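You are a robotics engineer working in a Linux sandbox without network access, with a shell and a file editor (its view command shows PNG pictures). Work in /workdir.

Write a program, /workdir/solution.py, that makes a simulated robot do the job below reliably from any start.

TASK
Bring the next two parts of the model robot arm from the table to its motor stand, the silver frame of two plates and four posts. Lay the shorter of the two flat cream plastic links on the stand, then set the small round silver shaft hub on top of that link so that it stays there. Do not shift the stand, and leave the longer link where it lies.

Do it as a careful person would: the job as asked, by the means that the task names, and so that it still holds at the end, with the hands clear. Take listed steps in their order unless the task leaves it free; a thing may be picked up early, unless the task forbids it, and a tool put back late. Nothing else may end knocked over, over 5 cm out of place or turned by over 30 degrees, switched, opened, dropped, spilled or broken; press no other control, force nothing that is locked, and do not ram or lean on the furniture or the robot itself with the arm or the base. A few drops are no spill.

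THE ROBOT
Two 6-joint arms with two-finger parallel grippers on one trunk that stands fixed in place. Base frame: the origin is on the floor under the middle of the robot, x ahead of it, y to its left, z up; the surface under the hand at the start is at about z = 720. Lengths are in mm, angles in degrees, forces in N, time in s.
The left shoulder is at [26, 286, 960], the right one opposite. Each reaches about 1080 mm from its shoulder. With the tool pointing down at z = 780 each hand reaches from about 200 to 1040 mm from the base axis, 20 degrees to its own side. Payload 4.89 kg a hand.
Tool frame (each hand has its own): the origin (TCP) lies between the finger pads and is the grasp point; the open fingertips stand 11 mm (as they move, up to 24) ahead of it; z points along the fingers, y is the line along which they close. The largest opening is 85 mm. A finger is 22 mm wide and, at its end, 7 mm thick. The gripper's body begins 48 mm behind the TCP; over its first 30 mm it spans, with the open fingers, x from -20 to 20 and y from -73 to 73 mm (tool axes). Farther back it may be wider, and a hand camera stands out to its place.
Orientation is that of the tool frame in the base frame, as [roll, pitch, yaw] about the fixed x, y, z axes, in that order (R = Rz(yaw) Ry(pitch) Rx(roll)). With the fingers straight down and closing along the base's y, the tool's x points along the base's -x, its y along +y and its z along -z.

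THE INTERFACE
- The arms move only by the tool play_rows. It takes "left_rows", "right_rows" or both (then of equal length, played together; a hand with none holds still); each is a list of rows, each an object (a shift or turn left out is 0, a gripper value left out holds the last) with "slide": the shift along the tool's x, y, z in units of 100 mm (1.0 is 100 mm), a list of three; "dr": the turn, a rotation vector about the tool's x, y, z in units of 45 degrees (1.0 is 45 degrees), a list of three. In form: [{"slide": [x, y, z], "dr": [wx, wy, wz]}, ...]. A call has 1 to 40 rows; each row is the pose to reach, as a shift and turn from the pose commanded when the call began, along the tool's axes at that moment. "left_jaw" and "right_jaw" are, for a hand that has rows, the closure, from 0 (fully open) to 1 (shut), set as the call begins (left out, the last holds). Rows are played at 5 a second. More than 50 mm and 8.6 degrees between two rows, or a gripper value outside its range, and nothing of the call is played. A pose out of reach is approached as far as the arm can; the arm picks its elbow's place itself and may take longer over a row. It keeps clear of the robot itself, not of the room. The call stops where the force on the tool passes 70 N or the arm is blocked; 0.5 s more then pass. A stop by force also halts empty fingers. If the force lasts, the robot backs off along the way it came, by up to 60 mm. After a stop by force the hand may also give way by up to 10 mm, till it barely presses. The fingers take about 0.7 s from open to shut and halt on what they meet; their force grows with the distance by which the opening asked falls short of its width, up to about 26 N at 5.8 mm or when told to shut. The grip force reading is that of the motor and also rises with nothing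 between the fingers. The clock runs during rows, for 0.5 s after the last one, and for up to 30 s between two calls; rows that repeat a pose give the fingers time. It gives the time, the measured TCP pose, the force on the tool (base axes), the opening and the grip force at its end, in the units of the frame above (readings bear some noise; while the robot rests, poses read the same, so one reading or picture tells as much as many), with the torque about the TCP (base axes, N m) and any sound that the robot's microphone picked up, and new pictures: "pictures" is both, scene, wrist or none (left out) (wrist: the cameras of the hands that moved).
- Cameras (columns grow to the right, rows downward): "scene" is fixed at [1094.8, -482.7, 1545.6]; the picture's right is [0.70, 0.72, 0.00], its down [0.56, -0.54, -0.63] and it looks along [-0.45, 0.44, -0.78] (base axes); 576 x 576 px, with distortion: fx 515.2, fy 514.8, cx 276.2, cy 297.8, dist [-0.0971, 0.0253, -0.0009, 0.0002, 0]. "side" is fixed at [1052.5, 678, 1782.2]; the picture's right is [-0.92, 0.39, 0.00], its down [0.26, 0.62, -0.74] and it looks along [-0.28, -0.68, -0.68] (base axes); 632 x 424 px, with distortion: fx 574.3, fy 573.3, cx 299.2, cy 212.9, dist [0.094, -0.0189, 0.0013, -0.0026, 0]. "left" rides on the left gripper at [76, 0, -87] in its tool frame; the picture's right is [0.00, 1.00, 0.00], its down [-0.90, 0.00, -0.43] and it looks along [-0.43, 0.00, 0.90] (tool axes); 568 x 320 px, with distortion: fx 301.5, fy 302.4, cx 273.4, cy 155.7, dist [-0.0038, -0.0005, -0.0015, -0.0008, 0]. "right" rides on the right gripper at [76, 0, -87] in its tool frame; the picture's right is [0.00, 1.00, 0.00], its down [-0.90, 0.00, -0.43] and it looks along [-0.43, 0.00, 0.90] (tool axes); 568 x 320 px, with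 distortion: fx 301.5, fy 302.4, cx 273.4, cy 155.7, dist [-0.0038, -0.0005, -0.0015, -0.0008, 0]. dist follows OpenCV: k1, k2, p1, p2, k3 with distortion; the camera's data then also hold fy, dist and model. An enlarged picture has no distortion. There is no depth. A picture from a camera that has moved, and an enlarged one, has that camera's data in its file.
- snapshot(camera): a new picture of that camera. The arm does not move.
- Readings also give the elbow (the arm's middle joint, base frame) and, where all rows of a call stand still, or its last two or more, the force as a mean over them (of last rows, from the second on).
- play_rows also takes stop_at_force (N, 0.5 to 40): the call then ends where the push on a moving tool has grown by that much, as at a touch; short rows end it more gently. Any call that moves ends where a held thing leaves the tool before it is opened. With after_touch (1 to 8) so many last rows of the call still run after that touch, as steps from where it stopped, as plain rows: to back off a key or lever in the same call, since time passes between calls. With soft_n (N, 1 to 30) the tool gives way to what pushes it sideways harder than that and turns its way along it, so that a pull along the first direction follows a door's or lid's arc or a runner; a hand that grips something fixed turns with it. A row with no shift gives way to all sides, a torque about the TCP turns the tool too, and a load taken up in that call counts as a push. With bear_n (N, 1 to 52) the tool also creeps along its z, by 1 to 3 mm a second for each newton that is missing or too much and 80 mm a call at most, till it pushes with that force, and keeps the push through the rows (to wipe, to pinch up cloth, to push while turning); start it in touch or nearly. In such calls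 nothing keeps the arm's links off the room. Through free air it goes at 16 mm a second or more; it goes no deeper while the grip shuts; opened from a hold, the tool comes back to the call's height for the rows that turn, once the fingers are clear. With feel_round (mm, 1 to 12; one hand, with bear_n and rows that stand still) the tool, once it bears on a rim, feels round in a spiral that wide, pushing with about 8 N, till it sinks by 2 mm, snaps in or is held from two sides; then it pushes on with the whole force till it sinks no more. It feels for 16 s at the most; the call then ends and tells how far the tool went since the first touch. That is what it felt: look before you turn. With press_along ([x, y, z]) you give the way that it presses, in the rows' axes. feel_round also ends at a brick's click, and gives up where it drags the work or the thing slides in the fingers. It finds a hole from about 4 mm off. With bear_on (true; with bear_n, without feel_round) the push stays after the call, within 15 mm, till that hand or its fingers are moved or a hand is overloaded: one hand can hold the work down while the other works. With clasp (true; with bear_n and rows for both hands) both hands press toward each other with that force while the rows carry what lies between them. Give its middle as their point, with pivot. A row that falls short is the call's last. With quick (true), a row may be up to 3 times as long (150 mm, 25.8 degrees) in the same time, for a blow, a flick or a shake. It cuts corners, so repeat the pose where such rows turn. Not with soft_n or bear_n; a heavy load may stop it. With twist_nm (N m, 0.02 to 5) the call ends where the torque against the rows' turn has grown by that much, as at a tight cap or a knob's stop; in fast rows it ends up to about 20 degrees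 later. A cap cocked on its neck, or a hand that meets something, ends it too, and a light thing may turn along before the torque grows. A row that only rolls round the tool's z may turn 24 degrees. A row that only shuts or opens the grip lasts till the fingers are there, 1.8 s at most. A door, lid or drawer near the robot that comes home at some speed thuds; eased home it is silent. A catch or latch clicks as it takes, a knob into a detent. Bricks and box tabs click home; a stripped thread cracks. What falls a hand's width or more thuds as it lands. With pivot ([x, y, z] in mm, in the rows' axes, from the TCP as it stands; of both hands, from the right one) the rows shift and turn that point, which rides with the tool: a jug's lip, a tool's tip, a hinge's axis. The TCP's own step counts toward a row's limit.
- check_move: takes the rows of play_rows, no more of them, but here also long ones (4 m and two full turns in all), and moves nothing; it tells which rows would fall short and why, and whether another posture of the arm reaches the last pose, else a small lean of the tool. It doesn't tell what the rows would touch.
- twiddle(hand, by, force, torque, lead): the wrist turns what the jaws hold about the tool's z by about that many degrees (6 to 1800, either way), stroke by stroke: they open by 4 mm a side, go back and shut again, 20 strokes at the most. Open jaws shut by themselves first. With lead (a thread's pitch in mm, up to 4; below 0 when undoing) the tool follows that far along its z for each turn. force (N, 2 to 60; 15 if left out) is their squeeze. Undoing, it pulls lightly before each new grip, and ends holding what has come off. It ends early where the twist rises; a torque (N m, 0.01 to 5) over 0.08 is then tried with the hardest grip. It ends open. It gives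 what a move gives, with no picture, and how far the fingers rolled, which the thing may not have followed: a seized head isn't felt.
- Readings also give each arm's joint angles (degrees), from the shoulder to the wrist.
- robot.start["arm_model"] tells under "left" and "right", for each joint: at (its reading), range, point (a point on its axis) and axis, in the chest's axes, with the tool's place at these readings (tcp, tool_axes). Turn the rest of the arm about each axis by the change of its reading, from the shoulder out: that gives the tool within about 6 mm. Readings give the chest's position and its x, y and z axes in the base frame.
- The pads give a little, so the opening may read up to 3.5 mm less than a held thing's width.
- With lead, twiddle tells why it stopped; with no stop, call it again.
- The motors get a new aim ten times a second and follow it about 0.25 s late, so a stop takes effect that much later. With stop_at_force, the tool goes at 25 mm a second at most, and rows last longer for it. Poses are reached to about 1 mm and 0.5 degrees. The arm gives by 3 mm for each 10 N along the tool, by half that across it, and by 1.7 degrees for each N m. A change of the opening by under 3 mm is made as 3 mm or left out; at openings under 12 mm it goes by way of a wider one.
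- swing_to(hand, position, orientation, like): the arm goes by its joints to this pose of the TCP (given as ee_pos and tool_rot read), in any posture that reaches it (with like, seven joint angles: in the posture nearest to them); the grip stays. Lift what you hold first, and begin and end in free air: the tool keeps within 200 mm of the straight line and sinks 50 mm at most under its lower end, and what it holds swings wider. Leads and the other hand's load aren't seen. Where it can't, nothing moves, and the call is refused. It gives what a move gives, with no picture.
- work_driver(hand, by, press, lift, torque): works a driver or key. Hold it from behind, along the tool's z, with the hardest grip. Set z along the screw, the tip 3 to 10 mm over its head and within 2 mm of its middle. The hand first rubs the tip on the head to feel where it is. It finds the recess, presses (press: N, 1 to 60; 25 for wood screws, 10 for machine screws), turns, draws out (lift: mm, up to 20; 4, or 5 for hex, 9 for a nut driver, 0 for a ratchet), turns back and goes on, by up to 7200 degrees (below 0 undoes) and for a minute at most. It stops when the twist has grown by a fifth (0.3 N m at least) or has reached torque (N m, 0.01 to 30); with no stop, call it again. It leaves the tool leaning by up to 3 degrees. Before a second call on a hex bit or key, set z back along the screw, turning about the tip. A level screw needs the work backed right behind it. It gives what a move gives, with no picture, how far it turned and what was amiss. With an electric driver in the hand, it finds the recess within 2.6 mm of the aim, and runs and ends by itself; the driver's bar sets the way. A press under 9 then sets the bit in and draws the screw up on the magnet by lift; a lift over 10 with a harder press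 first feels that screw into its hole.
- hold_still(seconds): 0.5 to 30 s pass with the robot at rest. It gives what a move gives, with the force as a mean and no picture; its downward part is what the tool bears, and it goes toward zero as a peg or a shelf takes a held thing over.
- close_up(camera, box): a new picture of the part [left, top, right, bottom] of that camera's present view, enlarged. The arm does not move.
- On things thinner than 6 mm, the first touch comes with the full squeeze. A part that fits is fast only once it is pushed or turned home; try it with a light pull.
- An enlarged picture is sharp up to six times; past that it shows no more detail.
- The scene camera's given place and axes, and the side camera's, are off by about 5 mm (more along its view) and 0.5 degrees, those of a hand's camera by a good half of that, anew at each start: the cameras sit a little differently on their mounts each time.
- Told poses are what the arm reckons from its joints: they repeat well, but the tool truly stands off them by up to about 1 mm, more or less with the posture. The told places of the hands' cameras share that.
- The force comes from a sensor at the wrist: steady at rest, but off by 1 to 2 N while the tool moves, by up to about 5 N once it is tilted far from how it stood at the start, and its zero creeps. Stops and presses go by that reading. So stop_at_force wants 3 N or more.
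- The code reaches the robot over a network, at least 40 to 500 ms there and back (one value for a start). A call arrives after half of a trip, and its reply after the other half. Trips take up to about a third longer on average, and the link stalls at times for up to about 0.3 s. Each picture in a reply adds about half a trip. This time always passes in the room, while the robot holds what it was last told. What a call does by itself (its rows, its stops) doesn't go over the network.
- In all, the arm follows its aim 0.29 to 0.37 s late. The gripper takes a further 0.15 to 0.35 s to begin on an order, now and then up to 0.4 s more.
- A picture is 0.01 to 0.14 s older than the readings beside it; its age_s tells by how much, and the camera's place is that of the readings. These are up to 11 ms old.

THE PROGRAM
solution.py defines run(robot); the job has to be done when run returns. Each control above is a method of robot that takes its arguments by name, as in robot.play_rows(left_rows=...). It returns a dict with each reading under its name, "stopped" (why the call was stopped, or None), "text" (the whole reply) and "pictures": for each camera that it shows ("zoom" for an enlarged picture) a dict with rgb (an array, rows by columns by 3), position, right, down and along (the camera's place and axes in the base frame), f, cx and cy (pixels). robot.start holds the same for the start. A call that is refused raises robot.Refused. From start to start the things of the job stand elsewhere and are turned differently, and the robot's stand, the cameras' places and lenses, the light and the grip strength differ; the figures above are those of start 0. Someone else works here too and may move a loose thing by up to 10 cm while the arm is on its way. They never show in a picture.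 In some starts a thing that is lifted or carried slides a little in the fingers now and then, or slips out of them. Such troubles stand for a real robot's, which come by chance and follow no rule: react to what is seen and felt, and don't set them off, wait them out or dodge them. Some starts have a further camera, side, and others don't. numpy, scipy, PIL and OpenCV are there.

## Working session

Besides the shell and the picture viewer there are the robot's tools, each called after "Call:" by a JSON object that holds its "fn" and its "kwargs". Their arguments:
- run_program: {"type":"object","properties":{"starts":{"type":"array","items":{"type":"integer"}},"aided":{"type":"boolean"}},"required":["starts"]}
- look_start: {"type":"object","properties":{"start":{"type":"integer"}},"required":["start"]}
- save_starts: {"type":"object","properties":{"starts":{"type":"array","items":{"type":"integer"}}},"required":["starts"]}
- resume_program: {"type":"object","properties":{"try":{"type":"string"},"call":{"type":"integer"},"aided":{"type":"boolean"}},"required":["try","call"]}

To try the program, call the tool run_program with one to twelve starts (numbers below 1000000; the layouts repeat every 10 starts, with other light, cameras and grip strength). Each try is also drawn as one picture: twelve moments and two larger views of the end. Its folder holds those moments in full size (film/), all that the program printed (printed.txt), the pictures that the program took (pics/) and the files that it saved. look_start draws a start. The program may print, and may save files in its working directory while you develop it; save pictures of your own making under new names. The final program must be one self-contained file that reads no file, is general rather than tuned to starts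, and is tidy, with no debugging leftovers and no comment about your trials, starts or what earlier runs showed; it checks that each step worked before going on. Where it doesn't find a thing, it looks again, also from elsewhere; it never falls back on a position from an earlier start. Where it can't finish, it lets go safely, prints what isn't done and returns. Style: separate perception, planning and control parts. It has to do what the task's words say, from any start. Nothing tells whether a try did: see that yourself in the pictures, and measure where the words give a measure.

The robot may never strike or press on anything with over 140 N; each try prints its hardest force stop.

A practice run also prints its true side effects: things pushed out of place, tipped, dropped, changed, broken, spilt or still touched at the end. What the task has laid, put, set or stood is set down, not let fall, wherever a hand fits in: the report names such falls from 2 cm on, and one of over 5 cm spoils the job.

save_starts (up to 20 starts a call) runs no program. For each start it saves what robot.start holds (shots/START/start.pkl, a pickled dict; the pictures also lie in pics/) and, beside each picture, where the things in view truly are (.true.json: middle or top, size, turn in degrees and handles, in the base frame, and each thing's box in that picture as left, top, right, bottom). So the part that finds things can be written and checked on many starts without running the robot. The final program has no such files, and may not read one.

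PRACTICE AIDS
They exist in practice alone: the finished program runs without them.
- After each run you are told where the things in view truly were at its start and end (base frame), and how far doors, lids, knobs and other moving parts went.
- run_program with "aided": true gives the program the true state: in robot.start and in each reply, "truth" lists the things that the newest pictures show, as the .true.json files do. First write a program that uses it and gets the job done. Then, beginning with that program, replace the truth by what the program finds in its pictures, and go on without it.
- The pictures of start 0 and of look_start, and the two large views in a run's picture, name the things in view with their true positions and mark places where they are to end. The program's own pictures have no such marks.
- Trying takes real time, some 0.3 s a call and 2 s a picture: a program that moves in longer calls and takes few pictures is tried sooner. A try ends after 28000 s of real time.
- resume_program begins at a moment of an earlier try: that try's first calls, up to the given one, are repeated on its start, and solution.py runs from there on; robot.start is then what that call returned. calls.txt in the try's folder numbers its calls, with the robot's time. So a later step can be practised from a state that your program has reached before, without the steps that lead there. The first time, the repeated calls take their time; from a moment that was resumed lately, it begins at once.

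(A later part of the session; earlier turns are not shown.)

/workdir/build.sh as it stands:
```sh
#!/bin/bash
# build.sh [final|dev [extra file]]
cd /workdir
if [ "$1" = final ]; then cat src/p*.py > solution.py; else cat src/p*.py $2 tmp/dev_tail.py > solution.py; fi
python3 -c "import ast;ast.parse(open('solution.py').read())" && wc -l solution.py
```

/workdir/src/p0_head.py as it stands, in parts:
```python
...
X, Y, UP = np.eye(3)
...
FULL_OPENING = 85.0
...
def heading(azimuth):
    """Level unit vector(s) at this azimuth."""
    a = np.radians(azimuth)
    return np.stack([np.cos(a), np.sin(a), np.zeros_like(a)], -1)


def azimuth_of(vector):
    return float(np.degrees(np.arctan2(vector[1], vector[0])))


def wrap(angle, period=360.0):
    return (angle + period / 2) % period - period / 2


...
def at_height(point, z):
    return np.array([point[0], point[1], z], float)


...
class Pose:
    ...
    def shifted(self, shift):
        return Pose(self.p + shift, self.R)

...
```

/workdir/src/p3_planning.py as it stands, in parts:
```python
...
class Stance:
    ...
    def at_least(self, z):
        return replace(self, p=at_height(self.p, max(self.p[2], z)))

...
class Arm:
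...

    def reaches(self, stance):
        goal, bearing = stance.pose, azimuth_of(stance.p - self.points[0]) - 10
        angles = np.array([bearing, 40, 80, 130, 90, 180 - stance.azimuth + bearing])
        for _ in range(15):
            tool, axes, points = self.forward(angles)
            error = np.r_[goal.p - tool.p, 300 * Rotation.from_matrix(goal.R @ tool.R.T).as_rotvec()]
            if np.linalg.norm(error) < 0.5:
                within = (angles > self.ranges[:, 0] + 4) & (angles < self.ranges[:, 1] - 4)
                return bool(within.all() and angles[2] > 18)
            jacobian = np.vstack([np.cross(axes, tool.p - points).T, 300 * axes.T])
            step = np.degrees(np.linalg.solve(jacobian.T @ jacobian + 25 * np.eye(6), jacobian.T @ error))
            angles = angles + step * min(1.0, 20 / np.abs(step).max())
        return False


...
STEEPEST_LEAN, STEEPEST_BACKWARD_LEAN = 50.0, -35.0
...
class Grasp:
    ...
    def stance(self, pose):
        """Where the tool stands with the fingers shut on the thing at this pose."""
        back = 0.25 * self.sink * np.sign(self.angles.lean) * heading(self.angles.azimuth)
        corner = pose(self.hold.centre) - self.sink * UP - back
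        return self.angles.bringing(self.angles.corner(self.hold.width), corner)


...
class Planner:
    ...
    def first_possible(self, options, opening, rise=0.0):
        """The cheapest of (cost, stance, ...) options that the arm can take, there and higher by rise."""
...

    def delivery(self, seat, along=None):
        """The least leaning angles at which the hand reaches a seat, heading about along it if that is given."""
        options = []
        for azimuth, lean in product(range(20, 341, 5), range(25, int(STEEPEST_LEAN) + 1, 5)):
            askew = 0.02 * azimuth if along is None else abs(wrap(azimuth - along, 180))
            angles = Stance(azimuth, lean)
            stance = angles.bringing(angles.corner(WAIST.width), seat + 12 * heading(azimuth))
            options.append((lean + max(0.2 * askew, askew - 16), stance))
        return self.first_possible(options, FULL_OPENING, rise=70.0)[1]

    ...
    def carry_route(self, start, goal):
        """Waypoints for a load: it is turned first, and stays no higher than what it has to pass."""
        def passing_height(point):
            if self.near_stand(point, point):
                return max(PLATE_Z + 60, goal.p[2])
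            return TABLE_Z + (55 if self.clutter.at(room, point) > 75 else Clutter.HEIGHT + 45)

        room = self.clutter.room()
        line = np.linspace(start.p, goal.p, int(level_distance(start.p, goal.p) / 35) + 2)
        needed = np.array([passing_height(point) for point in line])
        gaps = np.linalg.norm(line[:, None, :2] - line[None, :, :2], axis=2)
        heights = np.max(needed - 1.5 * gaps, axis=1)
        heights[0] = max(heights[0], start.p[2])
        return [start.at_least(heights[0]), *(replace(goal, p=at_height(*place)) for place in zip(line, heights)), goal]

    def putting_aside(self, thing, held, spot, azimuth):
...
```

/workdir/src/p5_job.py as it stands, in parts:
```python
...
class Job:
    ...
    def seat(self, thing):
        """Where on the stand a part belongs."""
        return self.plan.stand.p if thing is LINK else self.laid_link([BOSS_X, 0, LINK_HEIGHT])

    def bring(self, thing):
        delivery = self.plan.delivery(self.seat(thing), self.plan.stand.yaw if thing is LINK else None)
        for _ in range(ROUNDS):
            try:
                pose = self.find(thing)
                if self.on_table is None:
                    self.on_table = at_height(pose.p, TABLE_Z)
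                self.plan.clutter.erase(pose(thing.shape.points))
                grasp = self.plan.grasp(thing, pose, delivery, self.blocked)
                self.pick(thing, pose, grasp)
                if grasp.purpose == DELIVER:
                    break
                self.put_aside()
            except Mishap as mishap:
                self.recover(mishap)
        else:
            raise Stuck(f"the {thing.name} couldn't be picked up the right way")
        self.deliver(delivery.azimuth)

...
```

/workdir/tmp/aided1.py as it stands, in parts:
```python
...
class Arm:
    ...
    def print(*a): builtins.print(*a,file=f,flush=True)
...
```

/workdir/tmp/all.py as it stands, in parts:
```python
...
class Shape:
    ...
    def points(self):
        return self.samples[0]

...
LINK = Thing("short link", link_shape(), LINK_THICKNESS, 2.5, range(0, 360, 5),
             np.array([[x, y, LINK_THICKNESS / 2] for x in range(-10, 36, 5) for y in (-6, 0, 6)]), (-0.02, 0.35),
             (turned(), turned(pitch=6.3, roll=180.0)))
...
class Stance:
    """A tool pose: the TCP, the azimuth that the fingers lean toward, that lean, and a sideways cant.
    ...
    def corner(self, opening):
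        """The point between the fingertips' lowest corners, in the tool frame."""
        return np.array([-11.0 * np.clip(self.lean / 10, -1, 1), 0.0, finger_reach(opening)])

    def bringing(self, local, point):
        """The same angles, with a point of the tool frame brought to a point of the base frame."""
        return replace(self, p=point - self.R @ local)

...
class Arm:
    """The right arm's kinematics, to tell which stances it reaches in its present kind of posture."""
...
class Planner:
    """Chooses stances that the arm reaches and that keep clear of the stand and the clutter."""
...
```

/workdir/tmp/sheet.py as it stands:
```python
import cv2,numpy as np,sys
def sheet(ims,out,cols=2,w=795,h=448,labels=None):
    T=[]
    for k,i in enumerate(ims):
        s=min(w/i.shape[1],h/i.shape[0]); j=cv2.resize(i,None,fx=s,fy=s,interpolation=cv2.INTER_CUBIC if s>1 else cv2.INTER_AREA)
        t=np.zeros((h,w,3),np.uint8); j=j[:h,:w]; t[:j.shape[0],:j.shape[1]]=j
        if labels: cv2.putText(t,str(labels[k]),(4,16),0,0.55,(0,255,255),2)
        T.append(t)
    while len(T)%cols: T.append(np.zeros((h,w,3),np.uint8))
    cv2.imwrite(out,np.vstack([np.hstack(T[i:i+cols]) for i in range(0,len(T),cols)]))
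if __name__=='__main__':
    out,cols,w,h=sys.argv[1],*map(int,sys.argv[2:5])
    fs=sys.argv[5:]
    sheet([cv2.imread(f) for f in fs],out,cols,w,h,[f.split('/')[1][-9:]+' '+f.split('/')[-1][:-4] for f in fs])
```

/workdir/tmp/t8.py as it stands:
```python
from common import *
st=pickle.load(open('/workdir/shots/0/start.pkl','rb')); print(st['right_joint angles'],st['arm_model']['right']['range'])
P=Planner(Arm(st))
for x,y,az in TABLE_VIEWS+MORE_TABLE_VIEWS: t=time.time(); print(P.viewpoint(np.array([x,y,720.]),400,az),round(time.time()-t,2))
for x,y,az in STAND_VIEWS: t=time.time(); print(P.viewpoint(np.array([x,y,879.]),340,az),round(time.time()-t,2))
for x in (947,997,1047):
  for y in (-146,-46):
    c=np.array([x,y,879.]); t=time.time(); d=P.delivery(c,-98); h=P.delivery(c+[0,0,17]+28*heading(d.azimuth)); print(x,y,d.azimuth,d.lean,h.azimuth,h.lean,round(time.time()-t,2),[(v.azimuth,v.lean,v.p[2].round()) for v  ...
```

```bash
cd /workdir; python3 - <<'E'
s=open('src/p3_planning.py').read()
s=s.replace('''    def delivery(self, seat, along=None):
        """The least leaning angles at which the hand reaches a seat, heading about along it if that is given."""
        options = []
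        for azimuth, lean in product(range(20, 341, 5), range(25, int(STEEPEST_LEAN) + 1, 5)):
            askew = 0.02 * azimuth if along is None else abs(wrap(azimuth - along, 180))
''','''    def delivery(self, seat, along):
        """The least leaning angles at which the hand reaches a seat, heading about along what bears it."""
        options = []
        for azimuth, lean in product(range(20, 341, 5), range(25, 66, 5)):
            askew = abs(wrap(azimuth - along, 180))
''')
s=s.replace("return self.first_possible(options, FULL_OPENING, rise=70.0)[1]","return self.first_possible(options, FULL_OPENING, rise=55.0)[1]")
s=s.replace("(angles > self.ranges[:, 0] + 4) & (angles < self.ranges[:, 1] - 4)","(angles > self.ranges[:, 0] + 6) & (angles < self.ranges[:, 1] - 6)")
s=s.replace('''    def reaches(self, stance):
        goal, bearing = stance.pose, azimuth_of(stance.p - self.points[0]) - 10
''','''    def bearing(self, point):
        return azimuth_of(point - self.points[0])

    def within_wrist_range(self, stance):
        """The stance, turned back if the wrist can't wind that far at its place."""
        bearing = self.bearing(stance.p)
        return replace(stance, azimuth=float(np.clip(stance.azimuth, bearing + 15, bearing + 345)))

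    def reaches(self, stance):
        goal, bearing = stance.pose, self.bearing(stance.p)
''')
s=s.replace('''        return [start.at_least(heights[0]), *(replace(goal, p=at_height(*place)) for place in zip(line, heights)), goal]
''','''        way = [self.arm.within_wrist_range(replace(goal, p=at_height(*place))) for place in zip(line, heights)]
        return [start.at_least(heights[0]), *way, goal]
''')
open('src/p3_planning.py','w').write(s)
s=open('src/p5_job.py').read()
s=s.replace("self.plan.delivery(self.seat(thing), self.plan.stand.yaw if thing is LINK else None)","self.plan.delivery(self.seat(thing), (self.plan.stand if thing is LINK else self.laid_link).yaw)")
open('src/p5_job.py','w').write(s)
E
cd tmp; sed -i 's/28\*heading(d.azimuth))/38*heading(d.azimuth),d.azimuth)/; /TABLE_VIEWS\|STAND_VIEWS/d' t8.py; python3 t8.py | sed 's/np.float64//g'; python3 - <<'E'
import json,glob
for s in range(10):
    d=json.load(open(glob.glob(f'/workdir/shots/{s}/pics/*scene.true.json')[0]))['things']
    print(s,[(t['name'][-4:],t['centre'][:2],t['yaw']) for t in d if t['name'] in('short link','shaft hub','motor stand')])
E
cd ..; ./build.sh dev
```

```text
[-1.9, -5.5, 0.0, 98.3, 92.8, 90.0, -1.9] [[-170.0, 170.0], [-95.0, 112.0], [0.0, 0.0], [2.0, 164.0], [-66.0, 273.0], [-170.0, 170.0], [-175.0, 175.0]]
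947 -146 75 25 60 25 0.06 [(75, 25, (1007.0)), (75, 25, (984.0)), (45, 25, (984.0))]
947 -46 70 30 60 35 0.17 [(70, 25, (1007.0)), (70, 25, (984.0)), (40, 25, (984.0))]
997 -146 60 35 40 35 0.27 [(60, 25, (1007.0)), (60, 25, (984.0)), (30, 25, (984.0))]
997 -46 65 45 45 45 0.49 [(50, 25, (1007.0)), (65, 25, (984.0)), (20, 25, (984.0))]
1047 -146 50 45 30 50 0.73 [(20, 25, (1007.0)), (50, 25, (984.0)), (35, 35, (973.0))]
0 [('link', [653.0, -132.0], -164.0), ('tand', [997.0, -146.0], -98.0), (' hub', [622.0, 30.0], 55.0)]
1 [('link', [552.0, 68.0], -61.0), ('tand', [997.0, -46.0], -98.0), (' hub', [515.0, -59.0], 30.0)]
2 [('link', [533.0, -6.0], 67.0), ('tand', [997.0, -96.0], -98.0), (' hub', [646.0, 2.0], -69.0)]
3 [('link', [457.0, -64.0], 107.0), ('tand', [947.0, -146.0], -98.0), (' hub', [459.0, 134.0], 92.0)]
4 [('link', [573.0, -262.0], 141.0), ('tand', [997.0, -146.0], -98.0), (' hub', [619.0, -167.0], 2.0)]
5 [('link', [601.0, -144.0], -127.0), ('tand', [1047.0, -146.0], -98.0), (' hub', [707.0, -13.0], -149.0)]
6 [('link', [629.0, -202.0], -58.0), ('tand', [997.0, -96.0], -98.0), (' hub', [562.0, 63.0], -109.0)]
7 [('link', [603.0, -87.0], 63.0), ('tand', [997.0, -146.0], -98.0), (' hub', [652.0, 26.0], -79.0)]
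8 [('link', [624.0, -209.0], 52.0), ('tand', [997.0, -146.0], -98.0), (' hub', [517.0, -12.0], 30.0)]
9 [('link', [572.0, -133.0], 103.0), ('tand', [997.0, -96.0], -98.0), (' hub', [654.0, 129.0], 23.0)]
1241 solution.pyTraceback (most recent call last):
  File "/workdir/tmp/t8.py", line 6, in <module>
    c=np.array([x,y,879.]); t=time.time(); d=P.delivery(c,-98); h=P.delivery(c+[0,0,17]+38*heading(d.azimuth),d.azimuth); print(x,y,d.azimuth,d.lean,h.azimuth,h.lean,round(time.time()-t,2),[(v.azimuth,v.lean,v.p[2].round()) for v in (P.viewpoint(c,250,d.azimuth),P.viewpoint(c,225,d.azimuth,95),P.viewpoint(c,225,d.azimuth,-95))])
                                                                  ~~~~~~~~~~^^^^^^^^^^^^^^^^^^^^^^^^^^^^^^^^^^^^^^^^^^^^
  File "/workdir/tmp/all.py", line 726, in delivery
    return self.first_possible(options, FULL_OPENING, rise=55.0)[1]
           ~~~~~~~~~~~~~~~~~~~^^^^^^^^^^^^^^^^^^^^^^^^^^^^^^^^^^
  File "/workdir/tmp/all.py", line 708, in first_possible
    raise Mishap("the arm can't reach the place")
common.Mishap: the arm can't reach the place
```

```bash
cd /workdir/tmp; cat > t8.py <<'E'
from common import *
st=pickle.load(open('/workdir/shots/0/start.pkl','rb'))
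P=Planner(Arm(st))
for c in ([1047,-46,879.],[1047+25,-46+30,896.],[1047,-96,879.]):
  print(c)
  for lean in range(35,81,5):
    row=''
    for az in range(10,91,5):
        a=Stance(az,lean); s=a.bringing(a.corner(38),np.array(c)+5*heading(az)); row+=' '+('#' if P.arm.reaches(s.shifted(50*UP)) and P.arm.reaches(s) else '+' if P.arm.reaches(s) else '.')
    print(lean,row)
E
python3 t8.py
```

```text
[1047, -46, 879.0]
35  . . . . . . . . . . . . . . . . .
40  . . . . . . . . . . . . . . . . .
45  . . . . # + . . . . . . . . . . .
50  . . . . # # # # . . . . . . . . .
55  . . . . # # # # # . . . . . . . .
60  . . . . . # # # # # . . . . . . .
65  . . . . . # # # # # . . . . . . .
70  . . . . . . # # # . . . . . . . .
75  . . . . . . . # # . . . . . . . .
80  . . . . . . . . . . . . . . . . .
[1072, -16, 896.0]
35  . . . . . . . . . . . . . . . . .
40  . . . . . . . . . . . . . . . . .
45  . . . . . . . . . . . . . . . . .
50  . . . . . . . . . . . . . . . . .
55  . . . . . . . . . . . . . . . . .
60  . . . . . . . . . . . . . . . . .
65  . . . . . . . . . . . . . . . . .
70  . . . . . . . . . . . . . . . . .
75  . . . . . . . . . . . . . . . . .
80  . . . . . . . . . . . . . . . . .
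[1047, -96, 879.0]
35  . . . . . . . . . . . . . . . . .
40  . . . # # + + . . . . . . . . . .
45  . . . # # # # # + . . . . . . . .
50  . . . # # # # # # # . . . . . . .
55  . . . . # # # # # # + . . . . . .
60  . . . . # # # # # # # . . . . . .
65  . . . . . # # # # # # . . . . . .
70  . . . . . # # # # # # . . . . . .
75  . . . . . . # # # # . . . . . . .
80  . . . . . . . . # . . . . . . . .
```

```bash
cd /workdir; sed -i 's/seat + 12 \* heading(azimuth))/seat + 8 * heading(azimuth))/' src/p3_planning.py; ./build.sh dev
```

```text
1241 solution.py
```

Call:
{"fn": "run_program", "kwargs": {"starts": [20], "aided": true}}

```text
start 20: the program ran to its end; ended at 139 s after 84 calls; force stops 0; side effects: none; picture: runs/007_start20/film.png
truly, at the start (base frame, mm): short link middle [653.0, -132.0, 728.0], turned -164.0 degrees; motor stand middle [997.0, -146.0, 799.0], turned -98.0 degrees; shaft hub middle [622.0, 30.0, 726.0], turned 55.0 degrees; long link middle [600.0, -421.0, 728.0], turned -90.0 degrees; printed wheel middle [772.0, -252.0, 760.0], turned to 0.0 degrees (shut 0.0, open 360.0); test probe middle [754.0, -360.0, 726.0], turned -90.0 degrees; power supply plug middle [775.0, 98.0, 757.0], turned -90.0 degrees; left outlet box switch middle [776.0, 162.0, 750.0], turned to 10.0 degrees (shut -10.0, open 10.0)
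truly, at the end (base frame, mm): short link middle [999.0, -142.0, 887.0], turned 65.0 degrees; motor stand middle [997.0, -146.0, 799.0], turned -98.0 degrees; shaft hub middle [985.0, -172.0, 902.0], turned 55.0 degrees; printed wheel middle [772.0, -252.0, 760.0], turned to 0.0 degrees (shut 0.0, open 360.0); speed knob middle [759.0, -118.0, 752.0], turned to 0.0 degrees (shut 0.0, open 270.0); motor test rig middle [772.0, -180.0, 751.0], turned -90.0 degrees; long link middle [600.0, -421.0, 728.0], turned -90.0 degrees; direction switch middle [789.0, -125.0, 756.0], turned to -0.0 degrees (shut -25.0, open 25.0); test probe middle [754.0, -360.0, 726.0], turned -90.0 degrees; USB plug middle [848.0, -198.0, 752.0], turned -96.0 degrees; wire connector middle [980.0, -230.0, 881.0], turned -102.0 degrees; black meter lead middle [840.0, -160.0, 732.0]
truly, parts that move: printed wheel turns from 0 (shut) to 360 (open) degrees: 0 at the start, 0 to 0 on the way, 0 at the end; left outlet box switch turns from -10 (shut) to 10 (open) degrees: 10 at the start, 10 to 10 on the way, 10 at the end; speed knob turns from 0 (shut) to 270 (open) degrees: 0 at the start, 0 to 0 on the way, 0 at the end; direction switch turns from -25 (shut) to 25 (open) degrees: -0 at the start, -0 to -0 on the way, -0 at the end; meter dial turns from 0 (shut) to 270 (open) degrees: 0 at the start, 0 to 0 on the way, 0 at the end; test button slides from 0 (shut) to 2 (open) mm: -0 at the start, -0 to -0 on the way, -0 at the end; voltage trimmer turns from 0 (shut) to 240 (open) degrees: 120 at the start, 120 to 120 on the way, 120 at the end; tweezers leg turns from 0 (shut) to 4 (open) degrees: -0 at the start, -0 to -0 on the way, -0 at the end
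Done: the short link lies on the stand and the shaft hub stands on it.
```

```bash
cd /workdir; cut -c1-170 runs/007_start20/trace.txt | grep -v -E "snapshot|close_up"
```

```text
1 2.5 park_left_arm [ 577.9 -376.  1118.4] 180 -0 0 w 85.3 Fz 0.1 corner 1107.6  
     TRUE short link [653.0, -132.0, 728.0] -164.0 0 [720.0, 737.0]
     TRUE motor stand [997.0, -146.0, 799.0] -98.0 0 [720.0, 879.0]
     TRUE shaft hub [622.0, 30.0, 726.0] 55.0 0 [720.0, 732.0]
2 6.3 look_at_table/look_at/move [ 619.8 -395.   992.4] 90 25 0 w 85.3 Fz -0.5 corner 977.9  
4 8.8 look_at_table/look_at/move [ 620.8 -165.6  991.4] 90 25 0 w 85.3 Fz -0.4 corner 976.9  
6 11.3 look_at_table/look_at/move [620.8  65.6 992.3] 90 25 -0 w 85.3 Fz -0.5 corner 977.8  
    sightings short link z720  (0.3s)
    sightings short link z720 [ 653.1 -131.8  720. ] y-165 t0.0 s0.82 w0.77 (0.3s)
    sightings short link z720  (0.3s)
    sightings shaft hub z720 [ 936.  -347.6  720. ] y5 t0.0 s0.39 w0.33 (0.2s)
    sightings shaft hub z720 [623.2  31.2 720. ] y-3 t0.0 s0.68 w0.61 (0.2s)
    sightings shaft hub z720 [621.  29. 720.] y-2 t0.0 s0.72 w0.70 (0.2s)
8 16.1 look_over_stand/look_at/move [ 937.7 -122.5 1094. ] 45 25 -0 w 85.3 Fz -0.8 corner 1079.5  
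    sightings motor stand z879 [ 996.2 -144.9  879. ] y82 t0.0 s0.77 w0.71 (0.5s)
    delivery az65 lean35 (0.2s)
10 18.7 look_over_stand/look_at/move [ 962.2 -184.8 1008. ] 50 25 0 w 85.3 Fz -1.1 corner 993.5  
    track motor stand [ 997.4 -145.2  879. ] y82 t0.0 s0.84 w0.81 (0.0s)
    sightings short link z879  (0.3s)
    delivery az65 lean35 (0.2s)
12 23.3 find/examine/move [ 557.  -107.7  832.4] 50 25 0 w 85.3 Fz -1.1 corner 817.9  
14 25.8 find/examine/move [ 701.8 -229.1  834.9] 50 25 -0 w 85.3 Fz -0.7 corner 820.4  
    recognise short link [ 653.8 -131.6  721.7] y-165 t0.9 s0.79 w0.75 (0.2s)
    grasp deliver w38 az195 lean35 cant0 sink4.1 (0.1s)
16 31.7 bring/pick/move [ 662.5 -129.   817. ] 195 35 0 w 58.3 Fz 0.9 corner 794.7  
17 34.5 bring/pick/feel [ 661.9 -129.3  773.4] 195 35 -0 w 58.0 Fz 1.3 corner 751.1  
    track short link [ 654.1 -133.   721.5] y-164 t0.0 s0.81 w0.76 (0.0s)
19 37.7 bring/pick/feel [ 661.5 -131.1  742.6] 195 35 0 w 58.3 Fz 2.4 corner 720.3 stopped in row 9 (right hand): the force on the tool changed by as much as  
20 38.6 bring/pick/move [ 662.6 -130.6  746.8] 195 35 0 w 58.3 Fz 1.2 corner 724.5  
21 40.4 bring/pick/grip [ 662.5 -130.6  746.9] 195 35 0 w 38.3 Fz 1.4 corner 721.8  
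     TRUE short link [653.0, -133.0, 729.0] -165.0 0 [720.0, 737.0]
22 41.7 pick/rise/move [ 662.4 -130.6  771.3] 195 35 0 w 38.3 Fz 0.9 corner 746.2  
     TRUE short link [653.0, -133.0, 753.0] -165.0 0 [744.0, 762.0]
    check_load True [ 654.  -134.1  744.8] y-165 t1.3 (0.1s)
24 49.5 bring/deliver/move [ 982.7 -180.8  925.1] 65 35 0 w 38.3 Fz -0.7 corner 900.0  
     TRUE short link [986.0, -173.0, 906.0] 64.0 0 [897.0, 915.0]
     TRUE short link [986.0, -173.0, 906.0] 64.0 0 [897.0, 914.0]
    check_load True [ 986.5 -172.2  899. ] y64 t1.7 (0.1s)
    track motor stand [ 997.4 -145.3  879. ] y82 t0.0 s0.76 w0.00 (0.0s)
26 51.1 deliver/set_down/move [ 995.3 -149.   915.4] 65 35 0 w 38.3 Fz -1.7 corner 890.3  
     TRUE short link [999.0, -141.0, 896.0] 65.0 0 [888.0, 905.0]
27 53.5 deliver/set_down/feel [ 995.4 -149.8  906.6] 65 35 0 w 38.3 Fz -0.5 corner 881.5 stopped in row 9 (right hand): the force on the tool changed by as much as  
     TRUE short link [999.0, -142.0, 888.0] 65.0 0 [879.0, 896.0]
28 55.0 deliver/set_down/release [ 995.4 -149.7  906.7] 65 35 -0 w 54.8 Fz -0.9 corner 883.8  
     TRUE short link [999.0, -142.0, 887.0] 65.0 0 [879.0, 896.0]
29 56.4 set_down/rise/move [ 995.7 -149.4  941.2] 65 35 -0 w 54.8 Fz -1.4 corner 918.3  
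    delivery az65 lean35 (0.1s)
30 58.3 look_over_stand/look_at/move [ 963.2 -185.9 1008.6] 50 25 0 w 84.7 Fz -0.5 corner 993.9  
    track motor stand [ 997.3 -145.2  879. ] y82 t0.0 s0.84 w0.76 (0.0s)
    sightings short link z879 [ 999.2 -141.   879. ] y65 t0.0 s0.72 w0.66 (0.3s)
32 60.5 part_on_stand/examine/move [ 890.1 -126.4  992. ] 50 25 0 w 84.7 Fz -0.9 corner 977.3  
34 62.8 part_on_stand/examine/move [1008.6 -256.1  992.2] 35 25 0 w 84.7 Fz -0.8 corner 977.5  
    recognise short link [ 999.6 -141.2  881.1] y65 t0.5 s0.70 w0.66 (0.2s)
    sightings shaft hub z896  (0.1s)
    sightings shaft hub z888  (0.2s)
    sightings shaft hub z879  (0.1s)
    delivery az50 lean25 (0.0s)
36 68.3 find/examine/move [517.1  52.9 829.5] 50 25 0 w 84.7 Fz -0.3 corner 814.8  
38 70.8 find/examine/move [660.4 -70.6 831.2] 50 25 -0 w 84.7 Fz -0.5 corner 816.5  
    recognise shaft hub [623.2  30.  721.2] y0 t2.8 s0.57 w0.51 (1.1s)
    grasp deliver w20 az50 lean25 cant0 sink3.6 (0.0s)
40 73.9 bring/pick/move [622.7  29.5 819. ] 50 25 -0 w 39.7 Fz -0.5 corner 793.7  
41 76.7 bring/pick/feel [622.6  29.5 773.4] 50 25 0 w 39.7 Fz -0.4 corner 748.1  
    track shaft hub [622.3  29.9 721.2] y-2 t0.0 s0.65 w0.58 (0.0s)
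43 79.8 bring/pick/feel [622.   28.3 745.8] 50 25 -0 w 40.0 Fz 0.1 corner 720.5 stopped in row 9 (right hand): the force on the tool changed by as much as  
44 80.7 bring/pick/move [620.5  29.  747.8] 50 25 -0 w 39.7 Fz -0.3 corner 722.5  
45 82.3 bring/pick/grip [620.5  29.  747.9] 50 25 -0 w 19.7 Fz -0.2 corner 721.1  
     TRUE shaft hub [622.0, 30.0, 726.0] 56.0 0 [720.0, 732.0]
46 83.5 pick/rise/move [620.7  28.9 773.2] 50 25 -0 w 19.7 Fz -1.5 corner 746.4  
     TRUE shaft hub [622.0, 30.0, 751.0] 56.0 0 [745.0, 757.0]
    check_load True [622.3  30.6 746.5] y-2 t0.0 (0.0s)
48 87.9 bring/deliver/move [ 977.8 -167.8  941.2] 50 25 0 w 19.7 Fz -1.0 corner 914.4  
     TRUE shaft hub [979.0, -166.0, 919.0] 55.0 0 [913.0, 925.0]
     TRUE shaft hub [979.0, -166.0, 919.0] 55.0 0 [913.0, 926.0]
    check_load True [ 979.3 -165.8  914.5] y-2 t0.3 (0.0s)
    track short link [ 999.3 -141.4  881. ] y65 t0.0 s0.70 w0.45 (0.0s)
50 89.4 deliver/set_down/move [ 983.6 -172.8  935. ] 50 25 0 w 19.7 Fz -0.8 corner 908.2  
     TRUE shaft hub [985.0, -171.0, 913.0] 55.0 0 [907.0, 919.0]
51 91.9 deliver/set_down/feel [ 984.1 -173.8  924.2] 50 25 0 w 19.7 Fz 0.4 corner 897.4 stopped in row 9 (right hand): the force on the tool changed by as much as  
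     TRUE shaft hub [985.0, -172.0, 902.0] 55.0 0 [896.0, 908.0]
52 93.7 deliver/set_down/release [ 984.1 -173.8  924.2] 50 25 0 w 36.5 Fz -0.2 corner 898.5  
     TRUE shaft hub [985.0, -172.0, 902.0] 56.0 0 [896.0, 908.0]
53 95.1 set_down/rise/move [ 983.6 -172.9  958.5] 50 25 0 w 36.0 Fz -0.5 corner 932.8  
    delivery az65 lean35 (0.2s)
54 97.2 look_over_stand/look_at/move [ 963.7 -185.5 1008.1] 50 25 -0 w 85.3 Fz -0.8 corner 993.6  
    track motor stand [ 997.3 -145.3  879. ] y82 t0.0 s0.84 w0.78 (0.0s)
    track short link [ 999.3 -141.4  881. ] y65 t0.0 s0.57 w0.46 (0.0s)
    sightings shaft hub z896 [ 985.5 -172.   896. ] y2 t0.0 s0.58 w0.43 (0.1s)
56 99.3 part_on_stand/examine/move [ 879.9 -150.4 1006.3] 50 25 -0 w 85.3 Fz -0.8 corner 991.8  
58 101.6 part_on_stand/examine/move [ 998.7 -278.7 1006.6] 35 25 0 w 85.3 Fz -1.0 corner 992.1  
    recognise shaft hub [ 986.2 -172.5  897.9] y6 t4.2 s0.54 w0.51 (1.1s)
    delivery az50 lean25 (0.0s)
60 105.0 find/examine/move [ 890.  -123.1 1007.7] 35 25 -0 w 85.3 Fz -0.6 corner 993.2  
62 107.2 find/examine/move [ 999.6 -279.3 1008. ] 35 25 -0 w 85.3 Fz -0.5 corner 993.5  
    recognise shaft hub [ 985.4 -172.6  897.7] y-0 t3.7 s0.53 w0.45 (1.2s)
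    grasp deliver w20 az50 lean25 cant0 sink3.6 (0.0s)
64 110.4 bring/pick/move [ 985.1 -172.9  994.9] 50 25 0 w 40.3 Fz -1.2 corner 969.7  
65 113.1 bring/pick/feel [ 984.2 -173.2  951.1] 50 25 0 w 40.3 Fz -0.6 corner 925.9  
    track shaft hub [ 985.6 -171.9  897.7] y1 t0.0 s0.59 w0.53 (0.0s)
67 116.0 bring/pick/feel [ 985.  -173.   920.1] 50 25 0 w 40.3 Fz -0.6 corner 894.9  
68 117.0 bring/pick/move [ 985.2 -172.8  925.1] 50 25 -0 w 40.3 Fz -0.5 corner 899.9  
69 118.5 bring/pick/grip [ 985.1 -172.8  925.1] 50 25 -0 w 19.7 Fz -0.7 corner 898.3  
70 119.7 pick/rise/move [ 985.  -172.8  950.1] 50 25 -0 w 19.7 Fz -1.1 corner 923.3  
     TRUE shaft hub [985.0, -172.0, 927.0] 56.0 0 [921.0, 933.0]
    check_load True [ 985.8 -171.9  922.7] y1 t0.0 (0.0s)
72 121.2 bring/deliver/move [ 977.7 -168.6  943.8] 50 25 0 w 19.7 Fz -0.6 corner 917.0  
     TRUE shaft hub [978.0, -168.0, 921.0] 55.0 1 [915.0, 927.0]
     TRUE shaft hub [978.0, -168.0, 921.0] 55.0 1 [914.0, 927.0]
    check_load True [ 978.1 -167.2  916.4] y0 t0.7 (0.0s)
    track short link [ 999.2 -141.4  881. ] y65 t0.0 s0.72 w0.42 (0.0s)
74 122.5 deliver/set_down/move [ 983.6 -171.6  935.7] 50 25 0 w 19.7 Fz -0.8 corner 908.9  
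     TRUE shaft hub [984.0, -171.0, 912.0] 56.0 0 [906.0, 918.0]
75 125.0 deliver/set_down/feel [ 984.9 -172.5  925.2] 50 24 -0 w 19.7 Fz 0.0 corner 898.4 stopped in row 9 (right hand): the force on the tool changed by as much as  
     TRUE shaft hub [985.0, -172.0, 902.0] 55.0 0 [896.0, 908.0]
76 126.5 deliver/set_down/release [ 984.9 -172.4  925.2] 50 24 -0 w 36.0 Fz -0.6 corner 899.5  
77 127.9 set_down/rise/move [ 984.4 -172.5  960.3] 50 24 -0 w 36.0 Fz -0.6 corner 934.6  
    delivery az65 lean35 (0.2s)
78 130.1 look_over_stand/look_at/move [ 963.3 -186.4 1006.8] 50 25 0 w 85.3 Fz -0.5 corner 992.3  
    track motor stand [ 997.5 -145.3  879. ] y82 t0.0 s0.83 w0.76 (0.0s)
    track short link [ 999.4 -141.3  881. ] y65 t0.0 s0.59 w0.51 (0.0s)
    sightings shaft hub z896 [ 985.8 -171.7  896. ] y4 t0.0 s0.59 w0.46 (0.2s)
80 132.2 part_on_stand/examine/move [ 880.2 -149.1 1007.1] 50 25 0 w 85.3 Fz -0.5 corner 992.6  
82 134.4 part_on_stand/examine/move [ 999.2 -277.8 1005.6] 35 25 0 w 85.3 Fz -0.9 corner 991.1  
    recognise shaft hub [ 985.1 -172.1  897.5] y5 t5.2 s0.51 w0.47 (1.3s)
84 139.2 withdraw/move [ 599.8 -249.3 1099.3] 35 25 -0 w 85.3 Fz -0.4 corner 1084.8  
```

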